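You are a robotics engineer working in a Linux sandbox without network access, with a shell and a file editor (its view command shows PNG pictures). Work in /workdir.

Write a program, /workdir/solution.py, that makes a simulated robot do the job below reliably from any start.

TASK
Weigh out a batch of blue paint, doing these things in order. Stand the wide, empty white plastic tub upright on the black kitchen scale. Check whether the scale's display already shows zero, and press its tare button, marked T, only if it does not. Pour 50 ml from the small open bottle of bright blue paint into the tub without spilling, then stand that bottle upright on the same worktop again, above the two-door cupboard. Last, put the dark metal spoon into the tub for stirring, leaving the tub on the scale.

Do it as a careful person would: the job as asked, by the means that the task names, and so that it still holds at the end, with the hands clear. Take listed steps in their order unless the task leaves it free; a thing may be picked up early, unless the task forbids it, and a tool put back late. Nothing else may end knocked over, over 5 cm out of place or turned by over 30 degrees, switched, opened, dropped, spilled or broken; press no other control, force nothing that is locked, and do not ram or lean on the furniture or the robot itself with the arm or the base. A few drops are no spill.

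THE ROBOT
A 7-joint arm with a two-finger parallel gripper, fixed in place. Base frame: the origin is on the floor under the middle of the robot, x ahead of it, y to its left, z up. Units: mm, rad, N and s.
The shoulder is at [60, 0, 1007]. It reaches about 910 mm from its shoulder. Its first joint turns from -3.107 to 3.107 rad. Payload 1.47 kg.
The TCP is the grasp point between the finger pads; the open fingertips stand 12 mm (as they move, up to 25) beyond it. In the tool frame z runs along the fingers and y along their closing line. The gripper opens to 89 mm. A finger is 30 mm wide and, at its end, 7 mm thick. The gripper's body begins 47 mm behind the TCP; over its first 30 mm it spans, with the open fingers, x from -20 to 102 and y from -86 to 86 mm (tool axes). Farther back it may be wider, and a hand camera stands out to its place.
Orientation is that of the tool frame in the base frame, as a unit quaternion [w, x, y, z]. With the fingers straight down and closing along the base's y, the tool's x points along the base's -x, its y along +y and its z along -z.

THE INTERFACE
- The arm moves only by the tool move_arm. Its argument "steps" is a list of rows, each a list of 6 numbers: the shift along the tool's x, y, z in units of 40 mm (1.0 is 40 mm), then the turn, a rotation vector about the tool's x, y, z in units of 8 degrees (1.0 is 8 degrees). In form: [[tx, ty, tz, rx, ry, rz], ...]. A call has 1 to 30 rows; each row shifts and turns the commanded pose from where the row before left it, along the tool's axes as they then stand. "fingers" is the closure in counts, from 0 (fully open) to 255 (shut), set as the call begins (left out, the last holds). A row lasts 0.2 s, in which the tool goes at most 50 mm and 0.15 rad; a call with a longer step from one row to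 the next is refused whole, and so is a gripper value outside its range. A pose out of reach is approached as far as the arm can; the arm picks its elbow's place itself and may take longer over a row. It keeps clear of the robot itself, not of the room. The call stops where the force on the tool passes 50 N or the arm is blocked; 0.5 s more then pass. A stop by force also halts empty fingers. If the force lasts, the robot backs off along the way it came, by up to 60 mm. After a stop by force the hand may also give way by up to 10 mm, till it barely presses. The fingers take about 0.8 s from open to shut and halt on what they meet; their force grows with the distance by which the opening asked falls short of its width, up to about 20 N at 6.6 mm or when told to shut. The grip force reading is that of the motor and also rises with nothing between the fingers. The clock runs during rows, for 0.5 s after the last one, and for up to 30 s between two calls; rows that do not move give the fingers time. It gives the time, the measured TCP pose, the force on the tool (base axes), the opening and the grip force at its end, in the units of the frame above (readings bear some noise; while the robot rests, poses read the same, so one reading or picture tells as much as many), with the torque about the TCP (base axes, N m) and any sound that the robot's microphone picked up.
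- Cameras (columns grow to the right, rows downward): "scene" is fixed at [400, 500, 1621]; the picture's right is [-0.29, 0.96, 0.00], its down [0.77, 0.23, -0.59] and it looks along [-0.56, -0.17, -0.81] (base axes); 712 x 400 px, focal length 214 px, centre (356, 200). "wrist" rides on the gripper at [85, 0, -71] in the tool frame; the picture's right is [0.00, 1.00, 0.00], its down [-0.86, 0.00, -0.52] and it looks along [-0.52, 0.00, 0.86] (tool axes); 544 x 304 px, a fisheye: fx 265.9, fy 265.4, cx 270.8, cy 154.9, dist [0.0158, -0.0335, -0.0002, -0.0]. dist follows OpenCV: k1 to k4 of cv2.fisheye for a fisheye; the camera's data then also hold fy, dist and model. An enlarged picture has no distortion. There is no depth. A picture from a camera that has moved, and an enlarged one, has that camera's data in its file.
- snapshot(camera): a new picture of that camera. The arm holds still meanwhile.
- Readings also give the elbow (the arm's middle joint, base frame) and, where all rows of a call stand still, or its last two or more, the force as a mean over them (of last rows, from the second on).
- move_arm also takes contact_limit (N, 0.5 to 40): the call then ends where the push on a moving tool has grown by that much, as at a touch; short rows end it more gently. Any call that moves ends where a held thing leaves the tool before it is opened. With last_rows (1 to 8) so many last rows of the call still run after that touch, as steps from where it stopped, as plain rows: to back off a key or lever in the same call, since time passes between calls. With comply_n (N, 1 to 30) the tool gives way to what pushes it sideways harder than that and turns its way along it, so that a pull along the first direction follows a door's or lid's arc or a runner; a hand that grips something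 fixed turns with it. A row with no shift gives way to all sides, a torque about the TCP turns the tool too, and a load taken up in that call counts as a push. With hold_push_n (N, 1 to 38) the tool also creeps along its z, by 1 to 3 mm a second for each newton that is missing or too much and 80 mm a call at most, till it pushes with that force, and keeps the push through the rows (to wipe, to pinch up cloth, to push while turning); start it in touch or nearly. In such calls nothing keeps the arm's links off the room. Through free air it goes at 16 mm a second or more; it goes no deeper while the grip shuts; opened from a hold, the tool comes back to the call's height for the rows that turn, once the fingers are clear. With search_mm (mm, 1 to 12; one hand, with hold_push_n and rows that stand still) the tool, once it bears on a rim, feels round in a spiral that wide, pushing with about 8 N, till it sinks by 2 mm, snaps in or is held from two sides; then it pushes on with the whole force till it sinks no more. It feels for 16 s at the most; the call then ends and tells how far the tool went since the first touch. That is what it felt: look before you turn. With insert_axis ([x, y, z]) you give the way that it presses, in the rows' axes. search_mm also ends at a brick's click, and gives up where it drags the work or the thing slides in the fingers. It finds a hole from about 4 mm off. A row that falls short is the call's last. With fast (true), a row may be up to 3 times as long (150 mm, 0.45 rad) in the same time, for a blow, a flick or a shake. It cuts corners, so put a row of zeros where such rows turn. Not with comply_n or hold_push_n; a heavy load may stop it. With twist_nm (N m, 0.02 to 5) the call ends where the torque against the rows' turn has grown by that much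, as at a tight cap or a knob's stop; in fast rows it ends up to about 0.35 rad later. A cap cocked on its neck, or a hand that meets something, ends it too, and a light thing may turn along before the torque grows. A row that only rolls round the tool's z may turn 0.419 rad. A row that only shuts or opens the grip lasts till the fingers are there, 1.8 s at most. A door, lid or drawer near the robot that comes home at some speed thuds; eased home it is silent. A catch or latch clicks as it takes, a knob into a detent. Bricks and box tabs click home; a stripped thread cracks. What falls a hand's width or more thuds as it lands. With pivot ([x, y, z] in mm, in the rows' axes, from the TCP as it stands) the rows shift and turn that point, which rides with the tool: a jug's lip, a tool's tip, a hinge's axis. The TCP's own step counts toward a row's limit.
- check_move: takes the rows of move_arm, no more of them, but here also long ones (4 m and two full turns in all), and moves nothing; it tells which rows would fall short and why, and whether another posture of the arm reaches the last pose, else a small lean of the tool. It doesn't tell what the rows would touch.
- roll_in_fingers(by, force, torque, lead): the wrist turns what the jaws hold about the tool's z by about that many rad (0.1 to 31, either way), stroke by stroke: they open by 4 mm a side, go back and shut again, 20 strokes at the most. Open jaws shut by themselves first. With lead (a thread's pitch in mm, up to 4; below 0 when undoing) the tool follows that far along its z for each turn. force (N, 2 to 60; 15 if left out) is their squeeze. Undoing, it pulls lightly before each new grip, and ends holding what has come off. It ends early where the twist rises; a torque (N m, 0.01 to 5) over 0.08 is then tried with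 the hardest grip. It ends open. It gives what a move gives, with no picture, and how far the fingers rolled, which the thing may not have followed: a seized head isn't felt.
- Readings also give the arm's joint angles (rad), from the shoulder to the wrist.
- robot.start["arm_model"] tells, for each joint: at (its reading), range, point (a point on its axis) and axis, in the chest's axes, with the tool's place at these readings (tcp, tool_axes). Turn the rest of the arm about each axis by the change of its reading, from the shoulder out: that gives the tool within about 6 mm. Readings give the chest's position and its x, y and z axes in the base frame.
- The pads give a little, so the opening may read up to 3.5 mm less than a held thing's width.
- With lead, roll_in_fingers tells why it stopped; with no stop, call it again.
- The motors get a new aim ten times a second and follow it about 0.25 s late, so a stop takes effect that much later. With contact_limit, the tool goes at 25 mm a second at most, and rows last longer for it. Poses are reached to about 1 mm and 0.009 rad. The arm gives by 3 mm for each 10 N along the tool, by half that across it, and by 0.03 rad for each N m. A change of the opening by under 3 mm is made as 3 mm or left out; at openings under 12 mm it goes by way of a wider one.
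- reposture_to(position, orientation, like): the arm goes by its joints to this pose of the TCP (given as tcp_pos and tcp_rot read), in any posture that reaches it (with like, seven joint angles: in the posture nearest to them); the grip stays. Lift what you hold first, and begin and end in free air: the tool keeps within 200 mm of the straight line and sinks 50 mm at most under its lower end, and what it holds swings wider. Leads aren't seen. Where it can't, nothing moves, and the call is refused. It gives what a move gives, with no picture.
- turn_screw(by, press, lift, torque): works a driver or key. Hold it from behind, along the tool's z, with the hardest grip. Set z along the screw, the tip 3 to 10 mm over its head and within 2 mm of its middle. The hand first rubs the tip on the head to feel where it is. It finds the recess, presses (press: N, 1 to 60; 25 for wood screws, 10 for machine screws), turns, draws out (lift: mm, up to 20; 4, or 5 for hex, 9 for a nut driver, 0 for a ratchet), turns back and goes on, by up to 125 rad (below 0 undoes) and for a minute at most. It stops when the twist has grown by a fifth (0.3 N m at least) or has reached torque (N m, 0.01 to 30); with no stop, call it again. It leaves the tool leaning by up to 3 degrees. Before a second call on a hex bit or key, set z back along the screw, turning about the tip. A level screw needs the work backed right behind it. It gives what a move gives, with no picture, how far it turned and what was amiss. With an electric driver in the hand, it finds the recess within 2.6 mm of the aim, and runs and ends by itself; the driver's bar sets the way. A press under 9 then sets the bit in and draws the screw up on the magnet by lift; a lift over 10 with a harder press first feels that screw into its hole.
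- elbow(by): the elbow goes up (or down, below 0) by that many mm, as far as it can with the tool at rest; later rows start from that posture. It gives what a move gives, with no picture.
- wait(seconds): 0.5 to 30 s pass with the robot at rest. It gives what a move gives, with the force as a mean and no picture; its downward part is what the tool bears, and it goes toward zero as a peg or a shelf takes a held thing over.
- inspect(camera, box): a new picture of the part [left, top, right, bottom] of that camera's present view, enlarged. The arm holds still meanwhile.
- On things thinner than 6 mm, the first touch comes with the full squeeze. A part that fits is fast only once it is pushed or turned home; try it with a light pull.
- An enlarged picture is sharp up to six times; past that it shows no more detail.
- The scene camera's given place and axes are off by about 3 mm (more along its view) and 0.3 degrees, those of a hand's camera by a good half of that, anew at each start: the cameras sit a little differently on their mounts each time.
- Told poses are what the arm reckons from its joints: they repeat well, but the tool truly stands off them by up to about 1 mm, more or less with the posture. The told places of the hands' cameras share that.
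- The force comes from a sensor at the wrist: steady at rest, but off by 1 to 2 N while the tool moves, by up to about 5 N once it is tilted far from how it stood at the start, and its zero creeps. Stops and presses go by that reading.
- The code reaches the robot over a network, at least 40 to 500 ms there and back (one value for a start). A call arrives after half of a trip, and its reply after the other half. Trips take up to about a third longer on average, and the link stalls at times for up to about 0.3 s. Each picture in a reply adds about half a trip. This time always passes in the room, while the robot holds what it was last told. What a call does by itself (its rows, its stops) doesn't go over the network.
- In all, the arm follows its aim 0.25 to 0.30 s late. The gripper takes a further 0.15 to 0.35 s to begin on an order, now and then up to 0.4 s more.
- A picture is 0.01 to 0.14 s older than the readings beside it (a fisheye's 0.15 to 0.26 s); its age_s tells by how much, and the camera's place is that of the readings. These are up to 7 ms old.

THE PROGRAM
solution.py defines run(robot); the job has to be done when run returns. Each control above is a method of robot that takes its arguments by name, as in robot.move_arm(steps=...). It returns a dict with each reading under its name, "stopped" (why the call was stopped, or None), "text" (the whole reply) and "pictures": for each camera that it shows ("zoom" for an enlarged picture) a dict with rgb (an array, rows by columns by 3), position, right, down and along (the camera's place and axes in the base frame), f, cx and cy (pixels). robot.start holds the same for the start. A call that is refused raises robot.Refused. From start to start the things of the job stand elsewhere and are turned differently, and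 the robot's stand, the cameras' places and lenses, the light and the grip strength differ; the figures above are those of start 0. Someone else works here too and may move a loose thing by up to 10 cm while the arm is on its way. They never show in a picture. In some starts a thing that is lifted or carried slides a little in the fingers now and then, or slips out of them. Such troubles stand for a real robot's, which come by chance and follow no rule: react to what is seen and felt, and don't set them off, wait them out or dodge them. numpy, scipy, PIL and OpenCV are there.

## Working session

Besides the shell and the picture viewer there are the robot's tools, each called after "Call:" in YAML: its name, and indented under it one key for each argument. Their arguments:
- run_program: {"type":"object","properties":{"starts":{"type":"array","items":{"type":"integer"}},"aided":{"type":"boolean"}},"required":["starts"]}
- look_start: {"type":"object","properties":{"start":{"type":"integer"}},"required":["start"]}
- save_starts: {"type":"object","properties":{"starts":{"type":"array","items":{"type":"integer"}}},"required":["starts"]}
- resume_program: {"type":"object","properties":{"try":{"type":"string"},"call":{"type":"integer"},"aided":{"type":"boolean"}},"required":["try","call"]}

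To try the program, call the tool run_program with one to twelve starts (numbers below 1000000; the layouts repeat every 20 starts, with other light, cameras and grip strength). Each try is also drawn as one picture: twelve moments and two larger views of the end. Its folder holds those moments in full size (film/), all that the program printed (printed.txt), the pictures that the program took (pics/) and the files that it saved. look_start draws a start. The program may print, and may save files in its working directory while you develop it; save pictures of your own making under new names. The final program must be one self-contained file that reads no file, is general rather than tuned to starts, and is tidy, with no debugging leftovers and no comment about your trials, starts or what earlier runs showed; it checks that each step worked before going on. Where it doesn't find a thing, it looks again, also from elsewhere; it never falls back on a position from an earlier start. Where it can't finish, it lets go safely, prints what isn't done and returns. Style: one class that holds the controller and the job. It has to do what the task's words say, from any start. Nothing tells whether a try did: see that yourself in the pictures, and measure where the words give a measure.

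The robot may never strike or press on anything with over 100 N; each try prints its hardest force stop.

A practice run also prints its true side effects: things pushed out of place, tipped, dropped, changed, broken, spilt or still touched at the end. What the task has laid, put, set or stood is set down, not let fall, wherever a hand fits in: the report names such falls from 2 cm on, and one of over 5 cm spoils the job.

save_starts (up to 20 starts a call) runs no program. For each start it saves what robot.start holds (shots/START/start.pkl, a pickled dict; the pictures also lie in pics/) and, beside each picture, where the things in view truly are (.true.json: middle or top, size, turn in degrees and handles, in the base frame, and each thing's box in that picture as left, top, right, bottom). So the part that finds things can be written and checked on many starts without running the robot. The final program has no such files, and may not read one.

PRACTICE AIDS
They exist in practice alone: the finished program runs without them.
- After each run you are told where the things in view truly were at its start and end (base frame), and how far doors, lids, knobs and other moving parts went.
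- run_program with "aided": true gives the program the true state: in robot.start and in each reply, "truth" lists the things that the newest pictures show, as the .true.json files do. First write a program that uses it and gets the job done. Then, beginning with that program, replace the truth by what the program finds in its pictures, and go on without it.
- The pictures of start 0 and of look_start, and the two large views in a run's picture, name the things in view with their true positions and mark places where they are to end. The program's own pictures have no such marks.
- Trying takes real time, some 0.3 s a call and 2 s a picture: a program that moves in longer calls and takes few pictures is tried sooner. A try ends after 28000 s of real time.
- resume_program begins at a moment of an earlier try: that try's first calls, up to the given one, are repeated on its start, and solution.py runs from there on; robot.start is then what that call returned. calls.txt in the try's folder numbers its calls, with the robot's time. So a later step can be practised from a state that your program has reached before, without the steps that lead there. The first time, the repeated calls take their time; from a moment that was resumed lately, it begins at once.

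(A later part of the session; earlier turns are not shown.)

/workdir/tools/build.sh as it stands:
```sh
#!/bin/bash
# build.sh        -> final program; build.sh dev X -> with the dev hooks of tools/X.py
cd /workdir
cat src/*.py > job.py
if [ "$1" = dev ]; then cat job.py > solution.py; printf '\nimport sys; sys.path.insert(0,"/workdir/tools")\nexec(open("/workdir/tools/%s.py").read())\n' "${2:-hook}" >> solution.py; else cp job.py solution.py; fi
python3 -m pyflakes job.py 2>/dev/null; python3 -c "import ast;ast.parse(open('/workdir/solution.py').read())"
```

```bash
cd /workdir && head -c 29000 src/d_job.py
```

```text
    # ------------------------------------------------------------------ picking up and setting down

    def stays_put(self, name):
        """Looks at a thing again, and tells whether it is where it was thought."""
        place, yaw = self.things[name]
        if not self.find(name, [self.look()], place, 120):
            del self.things[name]
            return False
        return np.linalg.norm(self.things[name][0] - place) < 14 and abs(wrap(self.things[name][1] - yaw)) < 8 * DEG

    def reach_for(self, name, plan, opening, halts):
        """Brings the open hand up to a thing, and gives the pose to grip it at.

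        It looks again from close by and at halts on the way in, and begins anew where the thing has moved.
        plan() gives a ranking and the batches of the poses to look from and to grip at.
        """
        for attempt in range(5):
            if name not in self.things:
                self.survey([name])
            if abs(self.opening - opening) > 4:
                self.set_fingers(opening)
            place, yaw = self.things[name]
            ranking, lookout, grip = plan()
            choice = self.go_to_best(ranking, lookout)
            if not self.stays_put(name):
                continue
            seen = self.things[name]
            about = turn(UP, seen[1] - yaw)
            p, R = seen[0] + about @ (grip[0][choice] - place), about @ grip[1][choice]
            for back in halts:
                self.follow(p - R[:, 2] * back, R, speed=12)
                if attempt < 3 and not self.stays_put(name):
                    self.follow(lookout[0][choice], lookout[1][choice], speed=12)
                    break
                self.things[name] = seen
            else:
                return p, R
        raise RuntimeError(f"the {name} does not stay where it was seen")

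    def take(self, name, points, widths, opening, axes=None):
        """Shuts the fingers on a thing, which from then on rides with the tool."""
        self.set_fingers(0)
        place, _ = self.things[name]
        if not widths[0] < self.opening < widths[1]:
            self.set_fingers(opening)
            raise RuntimeError(f"the fingers did not shut on the {name}")
        del self.things[name]
        self.load = {"name": name, "points": (points - self.p) @ self.R, "foot": (place - self.p) @ self.R,
                     "axes": axes, "widths": widths, "opening": opening, "home": (self.p, self.R)}

    def check_grip(self):
        if not self.load["widths"][0] < self.opening < self.load["widths"][1]:
            raise RuntimeError(f"the {self.load['name']} has slipped in the fingers")

    def holds(self):
        return self.load is not None and self.opening > 1.5

    def set_down(self, p, back):
        """Lowers what is held until it stands, with the tool near a place, lets go and draws back.

        A touch that comes early, as when the thing has slid in the fingers, has to be felt twice.
        """
        self.follow([p[0], p[1], self.p[2]], self.R, speed=5)
        while self.holds():
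            height = self.p[2] - p[2]
            if height < 11 or not self.touch(-UP * (height - 8), 4, speed=5):
                if not self.touch(-UP * (self.p[2] - p[2] + 12), 3):
                    raise RuntimeError(f"the {self.load['name']} met nothing to stand on")
            if self.p[2] - p[2] < 6 or height - (self.p[2] - p[2]) < 3:
                break
        load, self.load = self.load, None
        place = self.p + self.R @ load["foot"]
        place[2] += p[2] - self.p[2]
        self.set_fingers(load["opening"])
        self.shift(-self.R[:, 2] * back, speed=14)
        self.things[load["name"]] = (place, bearing(self.R @ load["axes"][:, 0]) if load["name"] == "spoon" else 0.0)

    def put_back(self):
        """Stands what is held where it was taken from."""
        p, R = self.load["home"]
        self.go(p + UP * 50, R, margin=20, speed=20, spin=0.08)
        self.set_down(p, back=90)

    # ------------------------------------------------------------------ the tub

    @staticmethod
    def rim_pinch(place, side, flip):
        """The tool with its fingers astride the tub's leaning wall, on one side of the rim."""
        lean = turn(unit(side + np.pi / 2), 6 * DEG)
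        return (place + unit(side) * (TUB_RIM - 3) + UP * (TUB_HEIGHT - 12),
                lean @ tool_axes(side + flip * np.pi / 2, np.pi / 2))

    def plan_tub_grip(self):
        side, flip = combinations(np.arange(0, 360, 15) * DEG, [-1, 1])
        p, R = self.rim_pinch(self.things["tub"][0], side, flip)
        lookout = (p - R[..., 2] * 75, R)
        cost = 15 * np.abs(wrap(side - self.things["scale"][1] + np.pi / 2))
        return self.rank([lookout, (p, R)], cost, self.hand_points(RIM_OPENING), ["tub"]), lookout, (p, R)

    def tub_is_on_pan(self):
        return ("tub" in self.things and "scale" in self.things
                and np.linalg.norm(self.things["tub"][0] - self.things["scale"][0]) < 18)

    def stand_tub_on_scale(self):
        if self.tub_is_on_pan():
            return
        self.follow(*self.reach_for("tub", self.plan_tub_grip, RIM_OPENING, [42]), speed=5, contact_limit=5)
        place = self.things["tub"][0]
        self.take("tub", self.tub_points(place), (1.5, 14), RIM_OPENING)
        upright, side = self.R, bearing(self.p - place)
        self.shift(UP * (self.things["scale"][0][2] + 24 - place[2]), speed=8)
        self.check_grip()
        for _ in range(4):
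            pan, yaw = self.things["scale"]
            off = np.arange(-180, 180, 15) * DEG
            R = turn(UP, yaw - np.pi / 2 + off - side) @ upright
            p = pan - R @ self.load["foot"]
            above = (p + UP * 24, R)
            ranking = self.rank([above, (p, R)], 40 * off ** 2, self.moving_points(), ["scale"])
            choice = self.go_to_best(ranking, above, margin=18, speed=22)
            self.check_grip()
            self.find("scale", [self.look()], pan, 120)
            if np.linalg.norm(self.things["scale"][0] - pan) < 12:
                break
        self.set_down(p[choice], back=75)
        if not (self.find("tub", [self.look()], pan, 60) and self.tub_is_on_pan()):
            raise RuntimeError("the tub is not seen standing on the pan")

    # ------------------------------------------------------------------ the scale

    def face_display(self, aside):
        """Moves the hand camera over the scale's display, or that far to its right, with the tub in view."""
        heading, pitch, height = combinations(np.arange(-90, 91, 30) * DEG, np.array([33, 45, 60]) * DEG, [290, 330])
        R = tool_axes(self.things["scale"][1] + np.pi / 2 + heading, pitch)
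        p = self.on_scale(np.add(DISPLAY_MIDDLE, (aside, -35))) + UP * height[:, None] - R @ self.lens_place
        rim = self.rings(self.things["tub"][0], np.eye(3), [(TUB_RIM, TUB_HEIGHT)])
        cost = 0.3 * height + 20 * np.abs(heading) + 200 * np.mean(self.view_margins(rim, p, R, self.opening) < 8, 1)
        cost[self.display_margin(p, R, self.opening) < 8] = np.inf
        self.go_to_best(self.rank([(p, R)], cost, self.moving_points(), least=20), (p, R))

    def weigh(self):
        """The grams on the display with the tub on the pan, read from one place after another."""
        for aside in (0, 80, -80):
            self.face_display(aside)
            views = [self.look()]
            if all(self.find(name, views, self.things[name][0], 110) for name in ("tub", "scale")):
                if not self.tub_is_on_pan():
                    raise RuntimeError("the tub is not on the pan")
                grams = self.steady_reading()
                if grams is not None:
                    return grams
        raise RuntimeError("the tub and the display cannot both be made out")

    def steady_reading(self):
        """The grams on the display once they have stopped changing, or None if they cannot be read."""
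        readings = [self.reading()]
        while len(readings) < 8 and (len(readings) < 2 or readings[-1] != readings[-2]):
            self.rest(1.0)
            readings.append(self.reading())
        return readings[-1]

    def reading(self):
        view = self.look_closely(self.on_scale(DISPLAY_MIDDLE), 48)
        return None if view is None else self.read_display(view)

    def press_tare(self):
        button = self.on_scale(BUTTON_MIDDLE) + UP * BUTTON_HEIGHT
        away, lean, flip = combinations(np.arange(-60, 61, 20) * DEG, [14 * DEG, 22 * DEG], [-1, 1])
        away = away + bearing(button - self.things["tub"][0])
        R = turn(unit(away + np.pi / 2), lean) @ tool_axes(away + flip * np.pi / 2, np.pi / 2)
        p = button - unit(away) * 5 - R[..., 2] * self.fingertip(0) + UP * 7 * np.sin(lean)[:, None]
        before = (p - R[..., 2] * 90 + UP * 10, R)
        self.set_fingers(0)
        choice = self.go_to_best(self.rank([before, (p, R)], 40 * lean, self.moving_points(), ["scale"]), before)
        self.find("scale", [self.look()], self.things["scale"][0], 120)
        moved = self.on_scale(BUTTON_MIDDLE) + UP * BUTTON_HEIGHT - button
        if np.linalg.norm(moved) < 12:
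            self.follow(p[choice] + moved + UP * 10, R[choice], speed=15)
            self.touch(-UP * 18, 6)
            self.follow([self.p + UP * 12, before[0][choice]], [self.R, R[choice]], speed=15)

    def zero_scale(self):
        if self.weigh() != 0:
            self.press_tare()
            if self.weigh() != 0:
                raise RuntimeError("the display does not show zero")

    # ------------------------------------------------------------------ the paint

    def pour_pose(self, load, way, tilt):
        """The tool with the bottle tilted, its lip over the tub and its side just clear of the rim.

        A way of pouring is the azimuth that the mouth tips toward, by how much that
        is to the left of the hand's own, and an extra height.
        """
        toward, sideways, extra = way
        axes = turn(unit(toward + np.pi / 2), tilt + np.zeros_like(toward)) @ turn(UP, toward - sideways)
        to_rim, bulge = TUB_RIM - LIP_SHORT, BOTTLE_BODY - BOTTLE_MOUTH
        sine, cosine = np.maximum(np.sin(tilt), 1e-3), np.maximum(np.cos(tilt), 0)
        below = np.minimum((to_rim * cosine + bulge) / sine, BOTTLE_HEIGHT * cosine + bulge * sine + 8)
        lip = (self.things["tub"][0] - unit(toward) * LIP_SHORT
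               + UP * np.asarray(TUB_HEIGHT + 15 + below + extra)[..., None])
        foot = lip - apply(axes, UP * BOTTLE_HEIGHT + unit(sideways) * BOTTLE_MOUTH)
        R = axes @ load["axes"].T
        return foot - R @ load["foot"], R

    def plan_pour(self, load, start=None):
        """Ranks the ways of pouring in which the hand camera sees the display and the hand stays dry: ranking, ways."""
        ways = toward, sideways, extra = combinations(np.arange(0, 360, 12) * DEG, np.arange(-75, 76, 15) * DEG, [0, 20])
        poses = [self.pour_pose(load, ways, tilt * DEG) for tilt in (0, 20, 40, 58, 74, 90)]
        margin = np.min([self.display_margin(p, R, 2 * BOTTLE_BODY, [load["points"]]) for p, R in poses[3:]], 0)
        p, R = poses[-1]
        lip = p + apply(R, load["foot"] + (UP * BOTTLE_HEIGHT + unit(sideways) * BOTTLE_MOUTH) @ load["axes"].T)
        stream = np.stack([lip + unit(toward) * ahead - UP * down for ahead, down in ((4, 4), (8, 20), (10, 40))], 1)
        dry = self.hand_gaps(p, R, 2 * BOTTLE_BODY, stream) > 16
        cost = np.where((margin > 0) & dry, 600 / (margin.clip(0, 30) + 6) + extra + 15 * np.abs(sideways), np.inf)
        points = np.concatenate([self.hand_points(2 * BOTTLE_BODY), load["points"]])
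        return self.rank(poses, cost, points, start=start, least=9), ways

    def plan_bottle_grip(self):
        """Ranks grips from the side, the camera underneath, together with the pour that each allows."""
        place = self.things["bottle"][0]
        heading, kind = combinations(np.arange(-110, 111, 10) * DEG, range(len(BOTTLE_GRIPS)))
        pitch, height, short = np.array(BOTTLE_GRIPS)[kind].T
        awkward, heading = 6 * heading ** 2 + 12 * kind ** 2, heading + self.azimuth_of(place)
        R = tool_axes(heading, pitch, np.pi)
        p = place + UP * height[:, None] - unit(heading) * short[:, None]
        lookout = (p - R[..., 2] * 90 + UP * 20, R)
        grips = self.rank([lookout, (p - R[..., 2] * 45, R), (p, R), (p + UP * 40, R)], awkward,
                          self.hand_points(BOTTLE_OPENING), ["bottle", "worktop"])
        pours, ranking = {}, []
        standing = self.things.pop("bottle")
        for cost, choice, first, last in grips:
            alike = (kind[choice], last[6] > 0)
            if alike not in pours:
                load = {"foot": (place - p[choice]) @ R[choice], "axes": R[choice].T @ turn(UP, heading[choice]),
                        "points": (self.bottle_points(place) - p[choice]) @ R[choice]}
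                pours[alike] = self.plan_pour(load, (p[choice] + UP * 40, R[choice], last))[0]
            if pours[alike]:
                ranking.append((cost + pours[alike][0][0], choice, first, last))
        self.things["bottle"] = standing
        return sorted(ranking, key=lambda entry: entry[0]), lookout, (p, R)

    def take_bottle(self):
        self.go_to_station(self.azimuth_of(self.things["bottle"][0] if "bottle" in self.things else self.p))
        self.follow(*self.reach_for("bottle", self.plan_bottle_grip, BOTTLE_OPENING, [58, 28]), speed=5, contact_limit=5)
        axes = self.R.T @ turn(UP, bearing(self.R[:, 2]))
        self.take("bottle", self.bottle_points(self.things["bottle"][0]), (43, 54), BOTTLE_OPENING, axes)
        self.shift(UP * 35, speed=8)
        self.check_grip()

    def tilt_path(self, tilt):
        steps = np.linspace(self.tilt, tilt, int(abs(tilt - self.tilt) / (5 * DEG)) + 2)[1:]
        return [np.array(part) for part in zip(*(self.pour_pose(self.load, self.way, step) for step in steps))]

    def tilt_to(self, tilt, spin=0.07):
        """Tilts the bottle over the tub, about its lip."""
        path = self.tilt_path(tilt)
        self.tilt = max(self.tilt, tilt)
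        self.follow(*path, speed=15, spin=spin)
        self.tilt = tilt

    def bring_bottle_to_tub(self):
        """Holds the bottle over the tub at the first tilt, in a way that lets the camera read the display."""
        for _ in range(4):
            ranking, ways = self.plan_pour(self.load)
            choice = self.go_to_best(ranking, self.pour_pose(self.load, ways, 0.0), speed=20, spin=0.08)
            self.way = [option[choice] for option in ways]
            self.check_grip()
            if self.feasible(*self.tilt_path(LAST_TILT - 6 * DEG)):
                self.tilt_to(FIRST_TILT)
                if self.steady_reading() is not None:
                    return
                self.tilt_to(0.0)
            self.shunned.append(self.aim)
        raise RuntimeError("the display cannot be read with the bottle over the tub")

    def interrupt_pour(self):
        """Tilts the bottle back, and gives the grams in the tub once the stream has stopped."""
        for tilt in (self.tilt - 15 * DEG, FIRST_TILT, self.tilt - 9 * DEG):
            self.tilt_to(tilt, spin=0.1)
            self.rest(2.0)
            grams = self.steady_reading()
            if grams is not None:
                return grams
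        raise RuntimeError("the display cannot be read with the bottle over the tub")

    def pour(self):
        """Tilts the bottle on, ever more slowly, until the tub holds the batch.

        While paint runs the display may show too much, so only readings with the bottle
        tilted back count, and a leap of the display in a slow top-up is not taken for paint.
        """
        tilt = FIRST_TILT + 6 * DEG
        while self.paint < BATCH_G - 1.5:
            poured = shown = self.paint
            leap = 2.5 if self.paint > BATCH_G - 2 * STREAM_G else BATCH_G
            while poured < BATCH_G - 1:
                if tilt > LAST_TILT:
                    raise RuntimeError("no more paint comes from the bottle")
                self.tilt_to(tilt)
                self.check_grip()
                before, shown = shown, self.reading()
                if shown is None:
                    tilt += np.clip((BATCH_G - poured) / 40, 0.3, 1.2) * DEG
                    break
                poured = np.clip(poured + np.clip(shown - before, 0, leap), shown - STREAM_G, shown)
                if shown - before < max(1, (BATCH_G - poured) / 7):
                    tilt += np.clip((BATCH_G - poured) / 20, 0.4, 2.2) * DEG
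            self.paint = self.interrupt_pour()
        self.tilt_to(0.0)
        self.rest(1.5)

    def bottle_stands(self):
        """Looks at the bottle from close by, and if need be from above."""
        place = self.things["bottle"][0]
        views = [self.look()]
        for side in (-1, 1):
            if self.find("bottle", views, place, 60):
                return True
            self.go_to_station(self.azimuth_of(place) + side * SURVEY_STEP)
            views.append(self.look())
        return self.find("bottle", views[1:], place, 120)

    def pour_batch(self):
        """Pours, stands the bottle back and checks the weight from a better view; tops up if it is short."""
        for _ in range(4):
            self.paint = self.weigh()
            if self.paint >= BATCH_G - 4:
                return
            self.take_bottle()
            self.bring_bottle_to_tub()
            self.pour()
            self.put_back()
            if not self.bottle_stands():
                print("The bottle was set down, but is not seen standing.")
            self.go_to_station(self.azimuth_of(self.things["tub"][0]))
        raise RuntimeError("the scale does not come up to the batch's weight")

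    # ------------------------------------------------------------------ the spoon

    def plan_spoon_release(self, load, start=None):
        """Ranks ways to stand the spoon steeply in the tub, bowl first: ranking, poses at the bottom."""
        tub = self.things["tub"][0]
        handle, slope = combinations(np.arange(0, 360, 15) * DEG, [58 * DEG, 66 * DEG])
        R = turn(UP, handle) @ turn([0, -1, 0], slope) @ load["axes"].T
        p = tub - unit(handle) * 26 + UP * 5 - R @ (load["foot"] + load["axes"] @ SPOON_TIP)
        wall = self.rings(tub, np.eye(3), [(TUB_RIM, TUB_HEIGHT - down) for down in (0, 20, 40)], 48)
        gap = self.hand_gaps(p, R, SPOON_RELEASE, wall)
        cost = np.where(gap > 10, 600 / gap.clip(1, 25), np.inf)
        poses = [(p + UP * (TUB_HEIGHT + 35), R), (p, R)]
        return self.rank(poses, cost, self.hand_points(SPOON_RELEASE), ["tub"], start), (p, R)

    def plan_spoon_grip(self):
        """Ranks pinches of the handle, those first that allow a release in the tub.

        Near its neck the handle stands highest, and comes deepest between the pads.
        A pinch askew, which turns the spoon as it shuts, reaches farther.
        """
        place, yaw = self.things["spoon"]
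        pinch, lean, skew = combinations([18, 28, 38, 48], np.array([-40, -25, -12, 0, 12, 20, 28, 32, 40, 50]) * DEG,
                                         np.array([0, -40, 40]) * DEG)
        R = tool_axes(yaw + skew + np.pi, np.pi / 2 - lean, np.where(lean < 30 * DEG, np.pi, 0))
        corner = R[..., 2] * self.fingertip(SPOON_OPENING) - R[..., 0] * np.copysign(15, R[:, 2:, 0] - 1e-6)
        p = place + unit(yaw) * pinch[:, None] - corner
        lookout = (place - R[..., 2] * 125 - R[..., 0] * 12, R)
        cost = np.where((skew != 0) & (np.abs(lean) < 22 * DEG), np.inf, 3 * pinch + 200 * np.maximum(-lean, 0) + 2000 * np.abs(skew))
        grips = self.rank([lookout, (p - R[..., 2] * 40, R), (p, R)], cost, self.hand_points(SPOON_OPENING), ["worktop"])
        ranking = []
        for cost, choice, first, last in grips[:24]:
            load = {"foot": (place - p[choice]) @ R[choice], "axes": R[choice].T @ turn(UP, yaw)}
            releases = not skew[choice] and self.plan_spoon_release(load, (p[choice] + UP * 40, R[choice], last))[0]
            ranking.append((cost + (releases[0][0] if releases else 1000), choice, first, last))
        return sorted(ranking, key=lambda entry: entry[0]), lookout, (p, R)

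    def take_spoon(self):
        self.go_to_station(self.azimuth_of(self.things["spoon"][0] if "spoon" in self.things else self.p))
        p, R = self.reach_for("spoon", self.plan_spoon_grip, SPOON_OPENING, [40])
        self.follow(p + UP * 10, R, speed=10)
        if not self.touch(-UP * 18, 2.5):
            raise RuntimeError("the fingers did not meet the worktop beside the spoon")
        place, yaw = self.things["spoon"]
        skew, pinch = wrap(2 * (bearing(R[:, 1]) - yaw) + np.pi) / 2, p + R[:, 2] * self.fingertip(0)
        place, axes = pinch + turn(UP, skew) @ (place - pinch), turn(UP, yaw + skew)
        self.things["spoon"] = (place, yaw + skew)
        outline = self.box_points([[(-SPOON_HALF, -20, 0), (-15, 20, 12)], [(-15, 0, 4), (SPOON_HALF, 0, 4)]])
        self.take("spoon", outline @ axes.T + place, (1.5, 18), SPOON_OPENING, self.R.T @ axes)
        self.shift(UP * 20, speed=8)
        self.check_grip()

    def lay_spoon_nearer(self):
        """Lays the spoon on a free spot, turned so that a better pinch can be had."""
        azimuth, reach, yaw = combinations(self.azimuth_of(self.p) + np.arange(-40, 41, 8) * DEG, [420, 470, 520],
                                           np.array([-120, -75, 75, 120]) * DEG)
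        place = self.shoulder + unit(azimuth) * reach[:, None] + UP * (WORKTOP_Z - self.shoulder[2])
        R = turn(UP, azimuth + yaw) @ self.load["axes"].T
        p = place - R @ self.load["foot"]
        cost = np.where(self.on_map(self.clutter["inset"], place) > 95, 0.2 * np.linalg.norm(p - self.p, axis=1), np.inf)
        above = (p + UP * 25, R)
        ranking = self.rank([above, (p, R)], cost, self.moving_points(), ["worktop"], least=25)
        self.set_down(p[self.go_to_best(ranking, above, speed=18)], back=70)

    def let_spoon_hang(self):
        """Raises the spoon by its handle, so that the handle's wide end wedges in the fingers."""
        slope = np.array([80, 60, 40, 20, 0]) * DEG
        axes, tip = self.load["axes"], self.load["foot"] + self.load["axes"] @ SPOON_TIP
        R = self.R @ axes @ turn([0, -1, 0], slope) @ axes.T
        p = self.p + self.R @ tip + UP * 5 + self.R @ axes[:, 0] * 70 * np.sin(slope)[:, None] - R @ tip
        ranking = [entry for entry in self.rank([(p, R)], -150 * slope, self.moving_points(), ["worktop"])
                   if self.plan_spoon_release(self.load, (p[entry[1]], R[entry[1]], entry[3]))[0]]
        self.go_to_best(ranking, (p, R), margin=12, speed=18)

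    def stand_spoon_in_tub(self):
        """Lowers the spoon until it touches the tub's bottom, and lets it lean on the wall."""
        ranking, (p, R) = self.plan_spoon_release(self.load)
        choice = self.go_to_best(ranking, (p + UP * (TUB_HEIGHT + 35), R), speed=24)
        self.check_grip()
        self.follow(p[choice] + UP * 45, R[choice], speed=10, contact_limit=3)
        self.touch(-UP * 52, 2)
        self.load = None
        self.set_fingers(SPOON_RELEASE)
        self.shift(UP * 130, speed=12)
        self.go_to_station(self.azimuth_of(self.p))

    def spoon_is_in_tub(self):
        return self.weigh() > self.paint + SPOON_G / 2

    def add_spoon(self):
        if "spoon" not in self.things and self.spoon_is_in_tub():
            return
        self.take_spoon()
        if np.linalg.norm((self.p - self.shoulder)[:2]) > EASY_REACH or not self.plan_spoon_release(self.load)[0]:
            self.lay_spoon_nearer()
            self.take_spoon()
        self.let_spoon_hang()
        self.stand_spoon_in_tub()
        if not self.spoon_is_in_tub():
            raise RuntimeError("the scale does not show the spoon's weight")

    # ------------------------------------------------------------------ the whole job

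    def withdraw(self):
        """Puts down what the hand holds, and brings it clear of everything."""
        self.rest()
        if self.holds():
            if self.tilt:
                self.tilt_to(0.0)
            self.put_back()
        else:
            load, self.load, self.tilt = self.load, None, 0.0
            if load:
                self.set_fingers(load["opening"])
            if self.p[2] < WORKTOP_Z + 200:
                self.shift(UP * 15 - self.R[:, 2] * 60, speed=14)
        self.go_to_station(self.azimuth_of(self.p))

    def attempt(self, action):
        """Does something, and tells whether that went well."""
        try:
            action()
            return True
        except Exception as trouble:
            print("Trouble:", trouble)
            return False

    def start_afresh(self):
        """After a trouble: clears the hand, looks round again and sees that the tub is on the scale."""
        if self.aim is not None:
            self.shunned.append(self.aim)
        self.withdraw()
        self.survey(["tub", "scale"])
        self.stand_tub_on_scale()

    def run(self):
        steps = [("stand the tub on the scale", self.stand_tub_on_scale),
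                 ("bring the scale's display to zero", self.zero_scale),
                 ("pour the paint and stand the bottle back", self.pour_batch),
                 ("put the spoon into the tub", self.add_spoon)]
        self.attempt(lambda: self.survey(["tub", "bottle", "scale", "spoon"]))
        in_order, troubles = "tub" in self.things and "scale" in self.things, 0
        while steps and troubles < MOST_TROUBLES:
            in_order = (in_order or self.attempt(self.start_afresh)) and self.attempt(steps[0][1])
            if in_order:
                steps.pop(0)
            else:
                troubles += 1
        if not (self.attempt(self.withdraw) or self.attempt(self.withdraw)):
            print("Not done: bring the hand clear")
        for what, _ in steps:
            print("Not done:", what)
        if not steps:
            print(f"Done: {self.paint} g of paint, about {self.paint / PAINT_G_PER_ML:.0f} ml, and the spoon are in the tub.")


def run(robot):
    PaintJob(robot).run()
```

```bash
cd /workdir && tail -c +29001 src/d_job.py; cat tools/sum.sh; cat tools/full.py
```

```text
#!/bin/bash
# sum.sh RUNPREFIX : short summary of each try
for d in /workdir/runs/$1_*; do echo "### $(basename $d)"; grep -h "TROUBLE\|REFUSED\|Not done\|Done\|not seen\|CHECK\|END\|thud\|left the tool\|Traceback" $d/log.txt | cut -c1-${2:-170} | uniq -c | head -${3:-14}; grep -h "== -> \(weigh\|interrupt\)" $d/log.txt | awk '{printf "%s%s ", substr($3,1,1), $4} END{print ""}'; done
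exec(open('/workdir/tools/spy.py').read())
def run(robot):
    tolog(); j=PaintJob(Spy(robot)); spy_on(j); j.run(); print('END t',j.robot.t,_time.strftime('%H:%M:%S'))
```

```bash
cd /workdir && tools/build.sh && awk 'length>120{print FILENAME": "FNR": "length}' src/*.py; python3 - <<'E'
import re,ast
s=open('/workdir/job.py').read()
t=ast.parse(s)
names=set()
for n in t.body:
    if isinstance(n,ast.Assign):
        for x in ast.walk(n.targets[0]):
            if isinstance(x,ast.Name): names.add(x.id)
    elif isinstance(n,ast.FunctionDef): names.add(n.name)
    elif isinstance(n,ast.ClassDef):
        for m in n.body:
            if isinstance(m,ast.FunctionDef): names.add(m.name)
for n in sorted(names):
    c=len(re.findall(r'\b'+n+r'\b',s))
    if c<2: print('unused',n)
E
cat tools/plan_off.py; cat tools/data.py; cat /tmp/t14.py; ls runs | tail -30; df -h /workdir | tail -1
```

```text
src/b_core.py: 363: 121
src/c_vision.py: 315: 123
src/c_vision.py: 436: 121
src/c_vision.py: 439: 122
src/d_job.py: 210: 121
src/d_job.py: 247: 121
src/d_job.py: 368: 134
src/d_job.py: 369: 121
src/d_job.py: 399: 121
src/d_job.py: 493: 126
unused __init__
from off import *
import job
def setup(n):
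    run=(glob.glob(f'runs/009_start{n}')+glob.glob(f'runs/010_start{n}'))[0]
    j=mk(run); T=json.load(open(run+'/truth.json'))
    for t in json.load(open(f'shots/{n%20}/pics/000_scene.true.json'))['things']: T.setdefault(t['name'],t)
    N={'tub':'rinse tub','scale':'kitchen scale pan','bottle':'cyan paint bottle','spoon':'old spoon'}
    for k,v in N.items():
        p=pos(T[v]); 
        if k!='scale': p[2]=870
        j.things[k]=(p,T[v]['yaw']*DEG if k in('scale','spoon') else 0.)
    pts=j.grid(pos(T['paint cupboard worktop']),870,700,2.); tall=np.zeros(pts.shape[:2],bool); low=tall.copy()
    for k,t in T.items():
        if 'centre' in t and 'size' in t and 850<t.get('foot_top_z',[0])[0]<880 and k not in N.values() and 'scale' not in k:
            m=np.linalg.norm(pts[...,:2]-pos(t)[:2],axis=2)<min(t['size'][:2])/2+5
            if t['foot_top_z'][1]>980: tall|=m
            else: low|=m
    j.clutter=dict(corner=pts[0,0,:2],pitch=2.,inset=np.full(tall.shape,100.),gaps=[(h,2*(ndimage.distance_transform_edt(~m)-ndimage.distance_transform_edt(m))) for h,m in((220,tall),(45,low)) if m.any()])
    return j
def station(j,az):
    j.p,j.R=j.station(az); j.q=j.solve(np.array([[wrap(az), -0.8, 0, 2.25, 0, 0.95, 0]]), j.p, j.R, rounds=12)[0][0]
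if __name__=='__main__':
  for n in [n for n in range(20,40) if n!=28]:
    j=setup(n); j.things['tub']=(j.things['scale'][0],0.); j.opening=74
    station(j,j.azimuth_of(j.things['bottle'][0])); t=time.time()
    rk,look,(p,R)=j.plan_bottle_grip()
    if not rk: print(n,'NONE'); continue
    c,i,q0,q1=rk[0]; place=j.things.pop('bottle')[0]; h=bearing(R[i][:,2])
    load={"foot": (place - p[i]) @ R[i], "axes": R[i].T @ turn(UP, h),"points": (j.bottle_points(place) - p[i]) @ R[i]}
    pr,ways=j.plan_pour(load,(p[i]+UP*40,R[i],q1)); k=pr[0][1]; w=[o[k] for o in ways]
    P=[j.pour_pose(load,w,a*DEG) for a in (0,20,40,58,74,90)]
    m=[j.display_margin(a[None],b[None],49,[load['points']])[0] for a,b in P[3:]]
    g=j.clearance(np.array([[a for a,b in P]]),np.array([[b for a,b in P]]),np.r_[j.hand_points(49),load['points']])[0]
    print(n,'grips',len(rk),'cost %.0f head %.0f pitch %.0f q7 %.1f'%(c,wrap(h-j.azimuth_of(place))/DEG,np.arcsin(-R[i][2,2])/DEG,q1[6]),'| pours',len(pr),'cost %.0f toward %.0f side %.0f extra %d'%(pr[0][0],wrap(w[0]-j.things['scale'][1]-np.pi/2)/DEG,w[1]/DEG,w[2]),np.round(m),'gap %.0f'%g,pr[0][3].round(1),'%.1fs'%(time.time()-t))
from off import *
N={'tub':'rinse tub','scale':'kitchen scale pan','bottle':'cyan paint bottle','spoon':'old spoon'}
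def truth_of(run):
    n=int(run.split('start')[-1])%20+20
    T=json.load(open((glob.glob(f'runs/009_start{n}')+glob.glob(f'runs/010_start{n}'))[0]+'/truth.json'))
    for t in json.load(open(f'shots/{n%20}/pics/000_scene.true.json'))['things']: T.setdefault(t['name'],t)
    return T
def files(run): return sorted(glob.glob(run+'/pics/*_wrist.png'))[1:]
def meta(f): return json.load(open(f[:-4]+'.json'))
def first_sweep(run):
    j=mk(run); V=[]; seen=set()
    for f in files(run):
        d=meta(f)
        if d['position'][2]<1330: break
        a=round(j.azimuth_of(np.array(d['position']))/DEG)
        if a in seen or (V and abs(np.hypot(*(np.array(d['position'])-j.shoulder)[:2])-r0)>20): break
        r0=np.hypot(*(np.array(d['position'])-j.shoulder)[:2]); seen.add(a); V.append((a,view(j,f)))
    return j,[v for a,v in sorted(V,key=lambda x:x[0])],truth_of(run)
SW=[r for r in sorted(glob.glob('runs/011_*')+glob.glob('runs/012_*')+glob.glob('runs/014_*')+glob.glob('runs/017_*')) if r not in('runs/011_start32',)]
class Offline:
    class Refused(Exception): pass
    def check_move(s,steps): return {'text':''}
def state(pat,k=0):
    f=sorted(glob.glob(pat),key=lambda f:int(f[:-4].split('_')[-1]))[k]; j=PaintJob(Fake(int(f.split('start')[1].split('/')[0]))); j.__dict__.update(pickle.load(open(f,'rb'))[0]); j.robot=Offline(); return j
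def draw(j,paths=()):
    c=j.clutter; im=np.full(c['inset'].shape+(3,),60,np.uint8); im[c['inset']>0]=170
    for top,g in c['gaps']: im[g<=0]=(0,0,255) if top>100 else (0,200,0)
    px=lambda p: tuple(int(x) for x in (np.array(p)[:2]-c['corner'])/c['pitch'])
    for k,(p,y) in j.things.items():
        if k=='scale': cv2.polylines(im,[np.array([px(j.on_scale(a)) for a in((-85,-128),(85,-128),(85,92),(-85,92))])],True,(0,0,0),1)
        elif k=='spoon': cv2.line(im,px(p-unit(y)*77),px(p+unit(y)*77),(0,90,160),2); cv2.circle(im,px(p-unit(y)*47),9,(0,90,160),-1)
        else: cv2.circle(im,px(p),31 if k=='tub' else 12,(255,255,255) if k=='tub' else (255,100,0),1)
    for q in j.moving_points()@j.R.T+j.p: cv2.circle(im,px(q),0,(255,0,255),-1)
    for P in paths: cv2.polylines(im,[np.array([px(a) for a in P])],False,(0,255,255),1)
    cv2.circle(im,px(j.shoulder),5,(255,255,0),-1)
    return im,px
from plan_off import *
import data
heading, kind = combinations(np.arange(-110, 111, 10), range(4))
def show(j,n):
    j.opening=74; station(j,j.azimuth_of(j.things['bottle'][0])); t=time.time()
    rk,look,(p,R)=j.plan_bottle_grip(); t=time.time()-t
    if not rk: print(n,'NONE'); return
    best={}
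    for c,i,q0,q1 in rk: best.setdefault(kind[i],'k%d h%d c%.0f g%.0f'%(kind[i],heading[i],c,j.gaps(p[[i]],R[[i]],j.hand_points(74),['bottle','worktop'])[0]))
    c,i,q0,q1=rk[0]; place=j.things.pop('bottle')[0]; h=bearing(R[i][:,2])
    load={"foot": (place - p[i]) @ R[i], "axes": R[i].T @ turn(UP, h),"points": (j.bottle_points(place) - p[i]) @ R[i]}
    pr,ways=j.plan_pour(load,(p[i]+UP*40,R[i],q1))
    if not pr: print(n,'NO POUR',list(best.values())); return
    k=pr[0][1]; w=[o[k] for o in ways]
    P=[j.pour_pose(load,w,a*DEG) for a in (0,20,40,58,74,90)]
    m=[j.display_margin(a[None],b[None],49,[load['points']])[0] for a,b in P[3:]]
    print(n,' ; '.join(best.values()),'| pours',len(pr),'toward %.0f side %.0f ex %d'%(wrap(w[0]-j.things['scale'][1]-np.pi/2)/DEG,w[1]/DEG,w[2]),np.round(m),'%.1fs'%t)
if __name__=='__main__':
  j=setup(20)
  for k,(pi,z,sh) in enumerate(job.BOTTLE_GRIPS):
    R=tool_axes(np.zeros(1),pi,np.pi); pts=j.rings(np.zeros(3),np.eye(3),[(20,z) for z in (95,100,105,110,115,120)]+[(24.5,88),(24.5,80)],36)
    print(k,'palm gap',[j.hand_gaps(np.array([[-sh+e,0,z]]),R,89,pts).round(1) for e in (0,4,8)])
  show(data.state('runs/019_start32/take_bottle_*.pkl',0),'32r')
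  for n in [n for n in range(20,40) if n!=28]:
    j=setup(n); j.things['tub']=(j.things['scale'][0],0.); show(j,n)
015_start0
016_start0
017_start21
017_start23
017_start26
017_start27
017_start32
017_start35
018_start21
018_start24
018_start26
018_start35
019_start21
019_start22
019_start23
019_start25
019_start32
019_start38
020_start20
020_start24
020_start27
020_start29
020_start30
020_start31
020_start32
020_start33
020_start34
020_start36
020_start37
020_start39
/dev/vda        252G  4.5G   77G   6% /
```

```bash
cd /workdir && cat tools/spy.py; cat py; cat tools/off.py; cat /tmp/t11.py; ls runs/020_start20 runs/020_start20/* | head -60
```

```text
from dev import tolog, truth, json
import pickle, traceback, time as _time
np.set_printoptions(precision=2,suppress=True,linewidth=200)
NAMES={'tub':'rinse tub','scale':'kitchen scale pan','bottle':'cyan paint bottle','spoon':'old spoon'}
TRUE={}
class Spy:
    def __init__(s,r): s._r=r; s.start=r.start; s.Refused=r.Refused; s.n=0; s.t=0
    def __getattr__(s,k):
        f=getattr(s._r,k)
        def g(**kw):
            try: o=f(**kw)
            except s.Refused as e: print('  #%d'%s.n,k,'REFUSED',str(e)[:150]); raise
            s.n+=1; s.t=o.get('time',s.t)
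            TRUE.update(truth(o))
            if k=='move_arm' or k=='reposture_to':
                print('  #%d t%.1f'%(s.n,o['time']),len(kw['steps']) if k=='move_arm' else 'RP',{a:b for a,b in kw.items() if a in('fingers','contact_limit')} or '',o['tcp_pos'],'op',o['opening'],'F',o['force'],'T',o['torque'],'q',np.round(o['joint angles'],1),o['stopped'] and ('STOP '+o['stopped'][:90]) or '',o.get('heard') or '')
            elif o.get('heard') or o.get('stopped'): print('  #%d'%s.n,k,o.get('heard'),o.get('stopped'))
            if k=='check_move' and 'would fall short' in o['text']: print('  CHECK',o['text'][:200])
            return o
        return g
def spy_on(j):
    sc=[]
    for n in NAMES:
        def w(*a,_f=getattr(j,'find_'+n),**k):
            r=_f(*a,**k); sc.append(r[0]); return r
        setattr(j,'find_'+n,w)
    f=j.find
    def find(name,*a):
        del sc[:]; r=f(name,*a); tt=TRUE.get(NAMES[name]); e=''
        if r and tt:
            p,y=j.things[name]; e='err %s'%(p[:2]-np.array(tt.get('centre',tt.get('top')))[:2]).round(1)+(' yaw %.1f'%(wrap(y-tt['yaw']*DEG)/DEG) if name in('scale','spoon') else '')+(' tilt %s'%tt['tilt'] if tt.get('tilt') else '')
        print('FIND',name,len(a[0]),np.round(sc,2),r and j.things[name][0].round(1),e)
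        return r
    j.find=find
    rd=j.reading
    def reading():
        r=rd(); print('READ #%d t%.1f tilt %.1f -> %s'%(j.robot.n,j.robot.t,j.tilt/DEG,r)); return r
    j.reading=reading
    def attempt(action):
        try: action(); return True
        except Exception as e:
            print('TROUBLE',repr(e),[f.name for f in traceback.extract_tb(e.__traceback__)][1:]); 
            if not isinstance(e,(RuntimeError,j.robot.Refused)): traceback.print_exc(file=sys.stdout)
            return False
    j.attempt=attempt
    for m in ('survey','stand_tub_on_scale','weigh','press_tare','take_bottle','bring_bottle_to_tub','put_back','take_spoon','stand_spoon_in_tub','let_spoon_hang','lay_spoon_nearer','withdraw','pour','interrupt_pour','bottle_stands'):
        def w(*a,_f=getattr(j,m),_m=m,**k):
            print('==',_m,a or '','call',j.robot.n,'t',j.robot.t,_time.strftime('%H:%M:%S'))
            if _m in('take_bottle','take_spoon','bring_bottle_to_tub','put_back','stand_spoon_in_tub','stand_tub_on_scale'): dump(j,'%s_%d'%(_m,j.robot.n))
            r=_f(*a,**k)
            if r is not None: print('== ->',_m,r)
            return r
        setattr(j,m,w)
def dump(j,name):
    pickle.dump(({k:v for k,v in j.__dict__.items() if k!='robot' and not callable(v)},j.robot.n),open(name+'.pkl','wb'))
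def restore(robot,path):
    j=PaintJob.__new__(PaintJob); d,n=pickle.load(open(path,'rb')); j.__dict__.update(d); j.robot=Spy(robot); j.robot.n=n; spy_on(j); j.rest(); return j
#!/bin/bash
cd /workdir; PYTHONPATH=$PYTHONPATH:/workdir/tools exec python3 "$@"
import sys,glob,pickle,json,time,os
sys.path.insert(0,'/workdir'); sys.path.insert(0,'/workdir/tools')
import numpy as np, cv2
from dev import load
import job
from job import *
np.set_printoptions(precision=2,suppress=True,linewidth=200)
class Fake:
    class Refused(Exception): pass
    def __init__(s,n): s.start=pickle.load(open(f'/workdir/shots/{n%20}/start.pkl','rb'))
def mk(run):
    n=int(run.rstrip('/').split('start')[-1]); r=Fake(n)
    return PaintJob(r)
def view(j,f,opening=89):
    d=load(f[:-4] if f.endswith('.png') else f); d.pop('bgr')
    if d.get('model')=='fisheye':
        A=np.array([d[k] for k in('right','down','along')]).T; B=np.array([j.lens_axes[k] for k in('right','down','along')]).T
        j.R=Rotation.from_matrix(A@B.T).as_matrix(); j.p=d['position']-j.R@j.lens_place
    j.opening=opening
    return j.prepare(d)
def sweep(run):
    j=mk(run); V=[view(j,f) for f in sorted(glob.glob(run+'/pics/*_wrist.png'))[1:]]
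    return j,V,json.load(open(run+'/truth.json'))
def pos(t): return np.array(t.get('centre',t.get('top')))
def show(name,ims,cols):
    ims=[np.clip(i,0,255).astype(np.uint8) for i in ims]; ims=[cv2.cvtColor(i,cv2.COLOR_GRAY2BGR) if i.ndim==2 else i for i in ims]
    h=max(i.shape[0] for i in ims); w=max(i.shape[1] for i in ims); rows=(len(ims)+cols-1)//cols
    S=np.zeros((rows*h,cols*w,3),np.uint8)
    for k,i in enumerate(ims): S[k//cols*h:k//cols*h+i.shape[0],k%cols*w:k%cols*w+i.shape[1]]=i
    cv2.imwrite('/workdir/view/'+name+'.png',S)
from plan_off import *
pinch, lean = combinations([18, 32, 46], np.array([-40, -25, -12, 0, 12, 20, 30, 40, 50]))
def kin(j):
    def follow(P,A,**k):
        P=np.reshape(P,(-1,3)); A=np.reshape(A,(-1,3,3))
        if len(P)==1: P,A=(x[0] for x in j.path((j.p,j.R),(P[0],A[0])))
        q,room=j.rehearse(P[None],A[None]); j.top=max(j.top,P[:,2].max()-870)
        if room[0]<=0: print('   !room',P[-1].round())
        j.q=q[0,-1]; j.p,j.R=P[-1].copy(),A[-1]
    def touch(v,f,speed=2): 
        j.follow(j.p+v*(.55 if abs(v[2])<30 else .85),j.R); return True
    def fingers(o): j.opening=o if o else 8
    def set_down(p,back):
        j.follow(p,j.R); load,j.load=j.load,None; j.things['spoon']=(j.p+j.R@load['foot'],bearing(j.R@load['axes'][:,0])); j.opening=36; j.shift(-j.R[:,2]*back); j.log.append('LAID r%.0f'%np.linalg.norm((j.things['spoon'][0]-j.shoulder)[:2]))
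    def take(name,points,*a,_f=j.take):
        y=j.things['spoon'][1]; _f(name,points,*a); j.log.append('lean %.0f skew %.0f u %.0f'%(np.arcsin(-j.load['axes'][2,0])/DEG,wrap(bearing(j.R@j.load['axes'][:,0])-y)/DEG,(UP*24-j.load['foot'])@j.load['axes'][:,0]+15*abs(j.load['axes'][0,0])))
    def hang(_f=j.let_spoon_hang): _f(); j.log.append('hang %.0f'%(np.arcsin((j.R@j.load['axes'])[2,0])/DEG))
    j.follow=follow; j.touch=touch; j.set_fingers=fingers; j.feasible=lambda *a:True; j.stays_put=lambda n:True; j.set_down=set_down; j.take=take; j.let_spoon_hang=hang
    j.go_to_station=lambda a: station(j,a); j.top=0; j.log=[]; j.spoon_is_in_tub=lambda:True
def test(j,tag):
    kin(j); j.opening=36; t=time.time(); place,yaw=j.things['spoon']
    try: j.add_spoon()
    except RuntimeError as e: j.log.append('FAIL '+str(e))
    print('%s r%.0f yaw%4.0f'%(tag,np.linalg.norm((place-j.shoulder)[:2]),wrap(yaw-j.azimuth_of(place))/DEG),*j.log,'top %.0f %.1fs'%(j.top,time.time()-t),sep=' | ')
if __name__=='__main__':
  for n in [n for n in range(20,40) if n!=28]:
    j=setup(n); j.things['tub']=(j.things['scale'][0],0.); test(j,n)
  for r in (330,700,760,820):
   for y in (0,45,90,135,180):
    j=setup(24); j.things['tub']=(j.things['scale'][0],0.); a=-15*DEG; j.things['spoon']=(j.shoulder+unit(np.float64(a))*r+UP*(870-j.shoulder[2]),a+y*DEG); test(j,'x')
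runs/020_start20/bring_bottle_to_tub_100.pkl
runs/020_start20/calls.txt
runs/020_start20/film.png
runs/020_start20/log.txt
runs/020_start20/printed.txt
runs/020_start20/put_back_196.pkl
runs/020_start20/solution.py
runs/020_start20/stand_spoon_in_tub_232.pkl
runs/020_start20/stand_tub_on_scale_30.pkl
runs/020_start20/take_bottle_82.pkl
runs/020_start20/take_spoon_215.pkl

runs/020_start20:
bring_bottle_to_tub_100.pkl
calls.txt
film
film.png
log.txt
pics
printed.txt
put_back_196.pkl
solution.py
stand_spoon_in_tub_232.pkl
stand_tub_on_scale_30.pkl
take_bottle_82.pkl
take_spoon_215.pkl

runs/020_start20/film:
00_0s.png
01_23s.png
02_61s.png
03_81s.png
04_98s.png
05_122s.png
06_153s.png
07_185s.png
08_220s.png
09_263s.png
10_326s.png
11_371s.png

runs/020_start20/pics:
000_scene.json
000_scene.png
000_wrist.json
000_wrist.png
003_wrist.json
003_wrist.png
007_wrist.json
007_wrist.png
010_wrist.json
010_wrist.png
014_wrist.json
014_wrist.png
017_wrist.json
017_wrist.png
021_wrist.json
021_wrist.png
024_wrist.json
024_wrist.png
```

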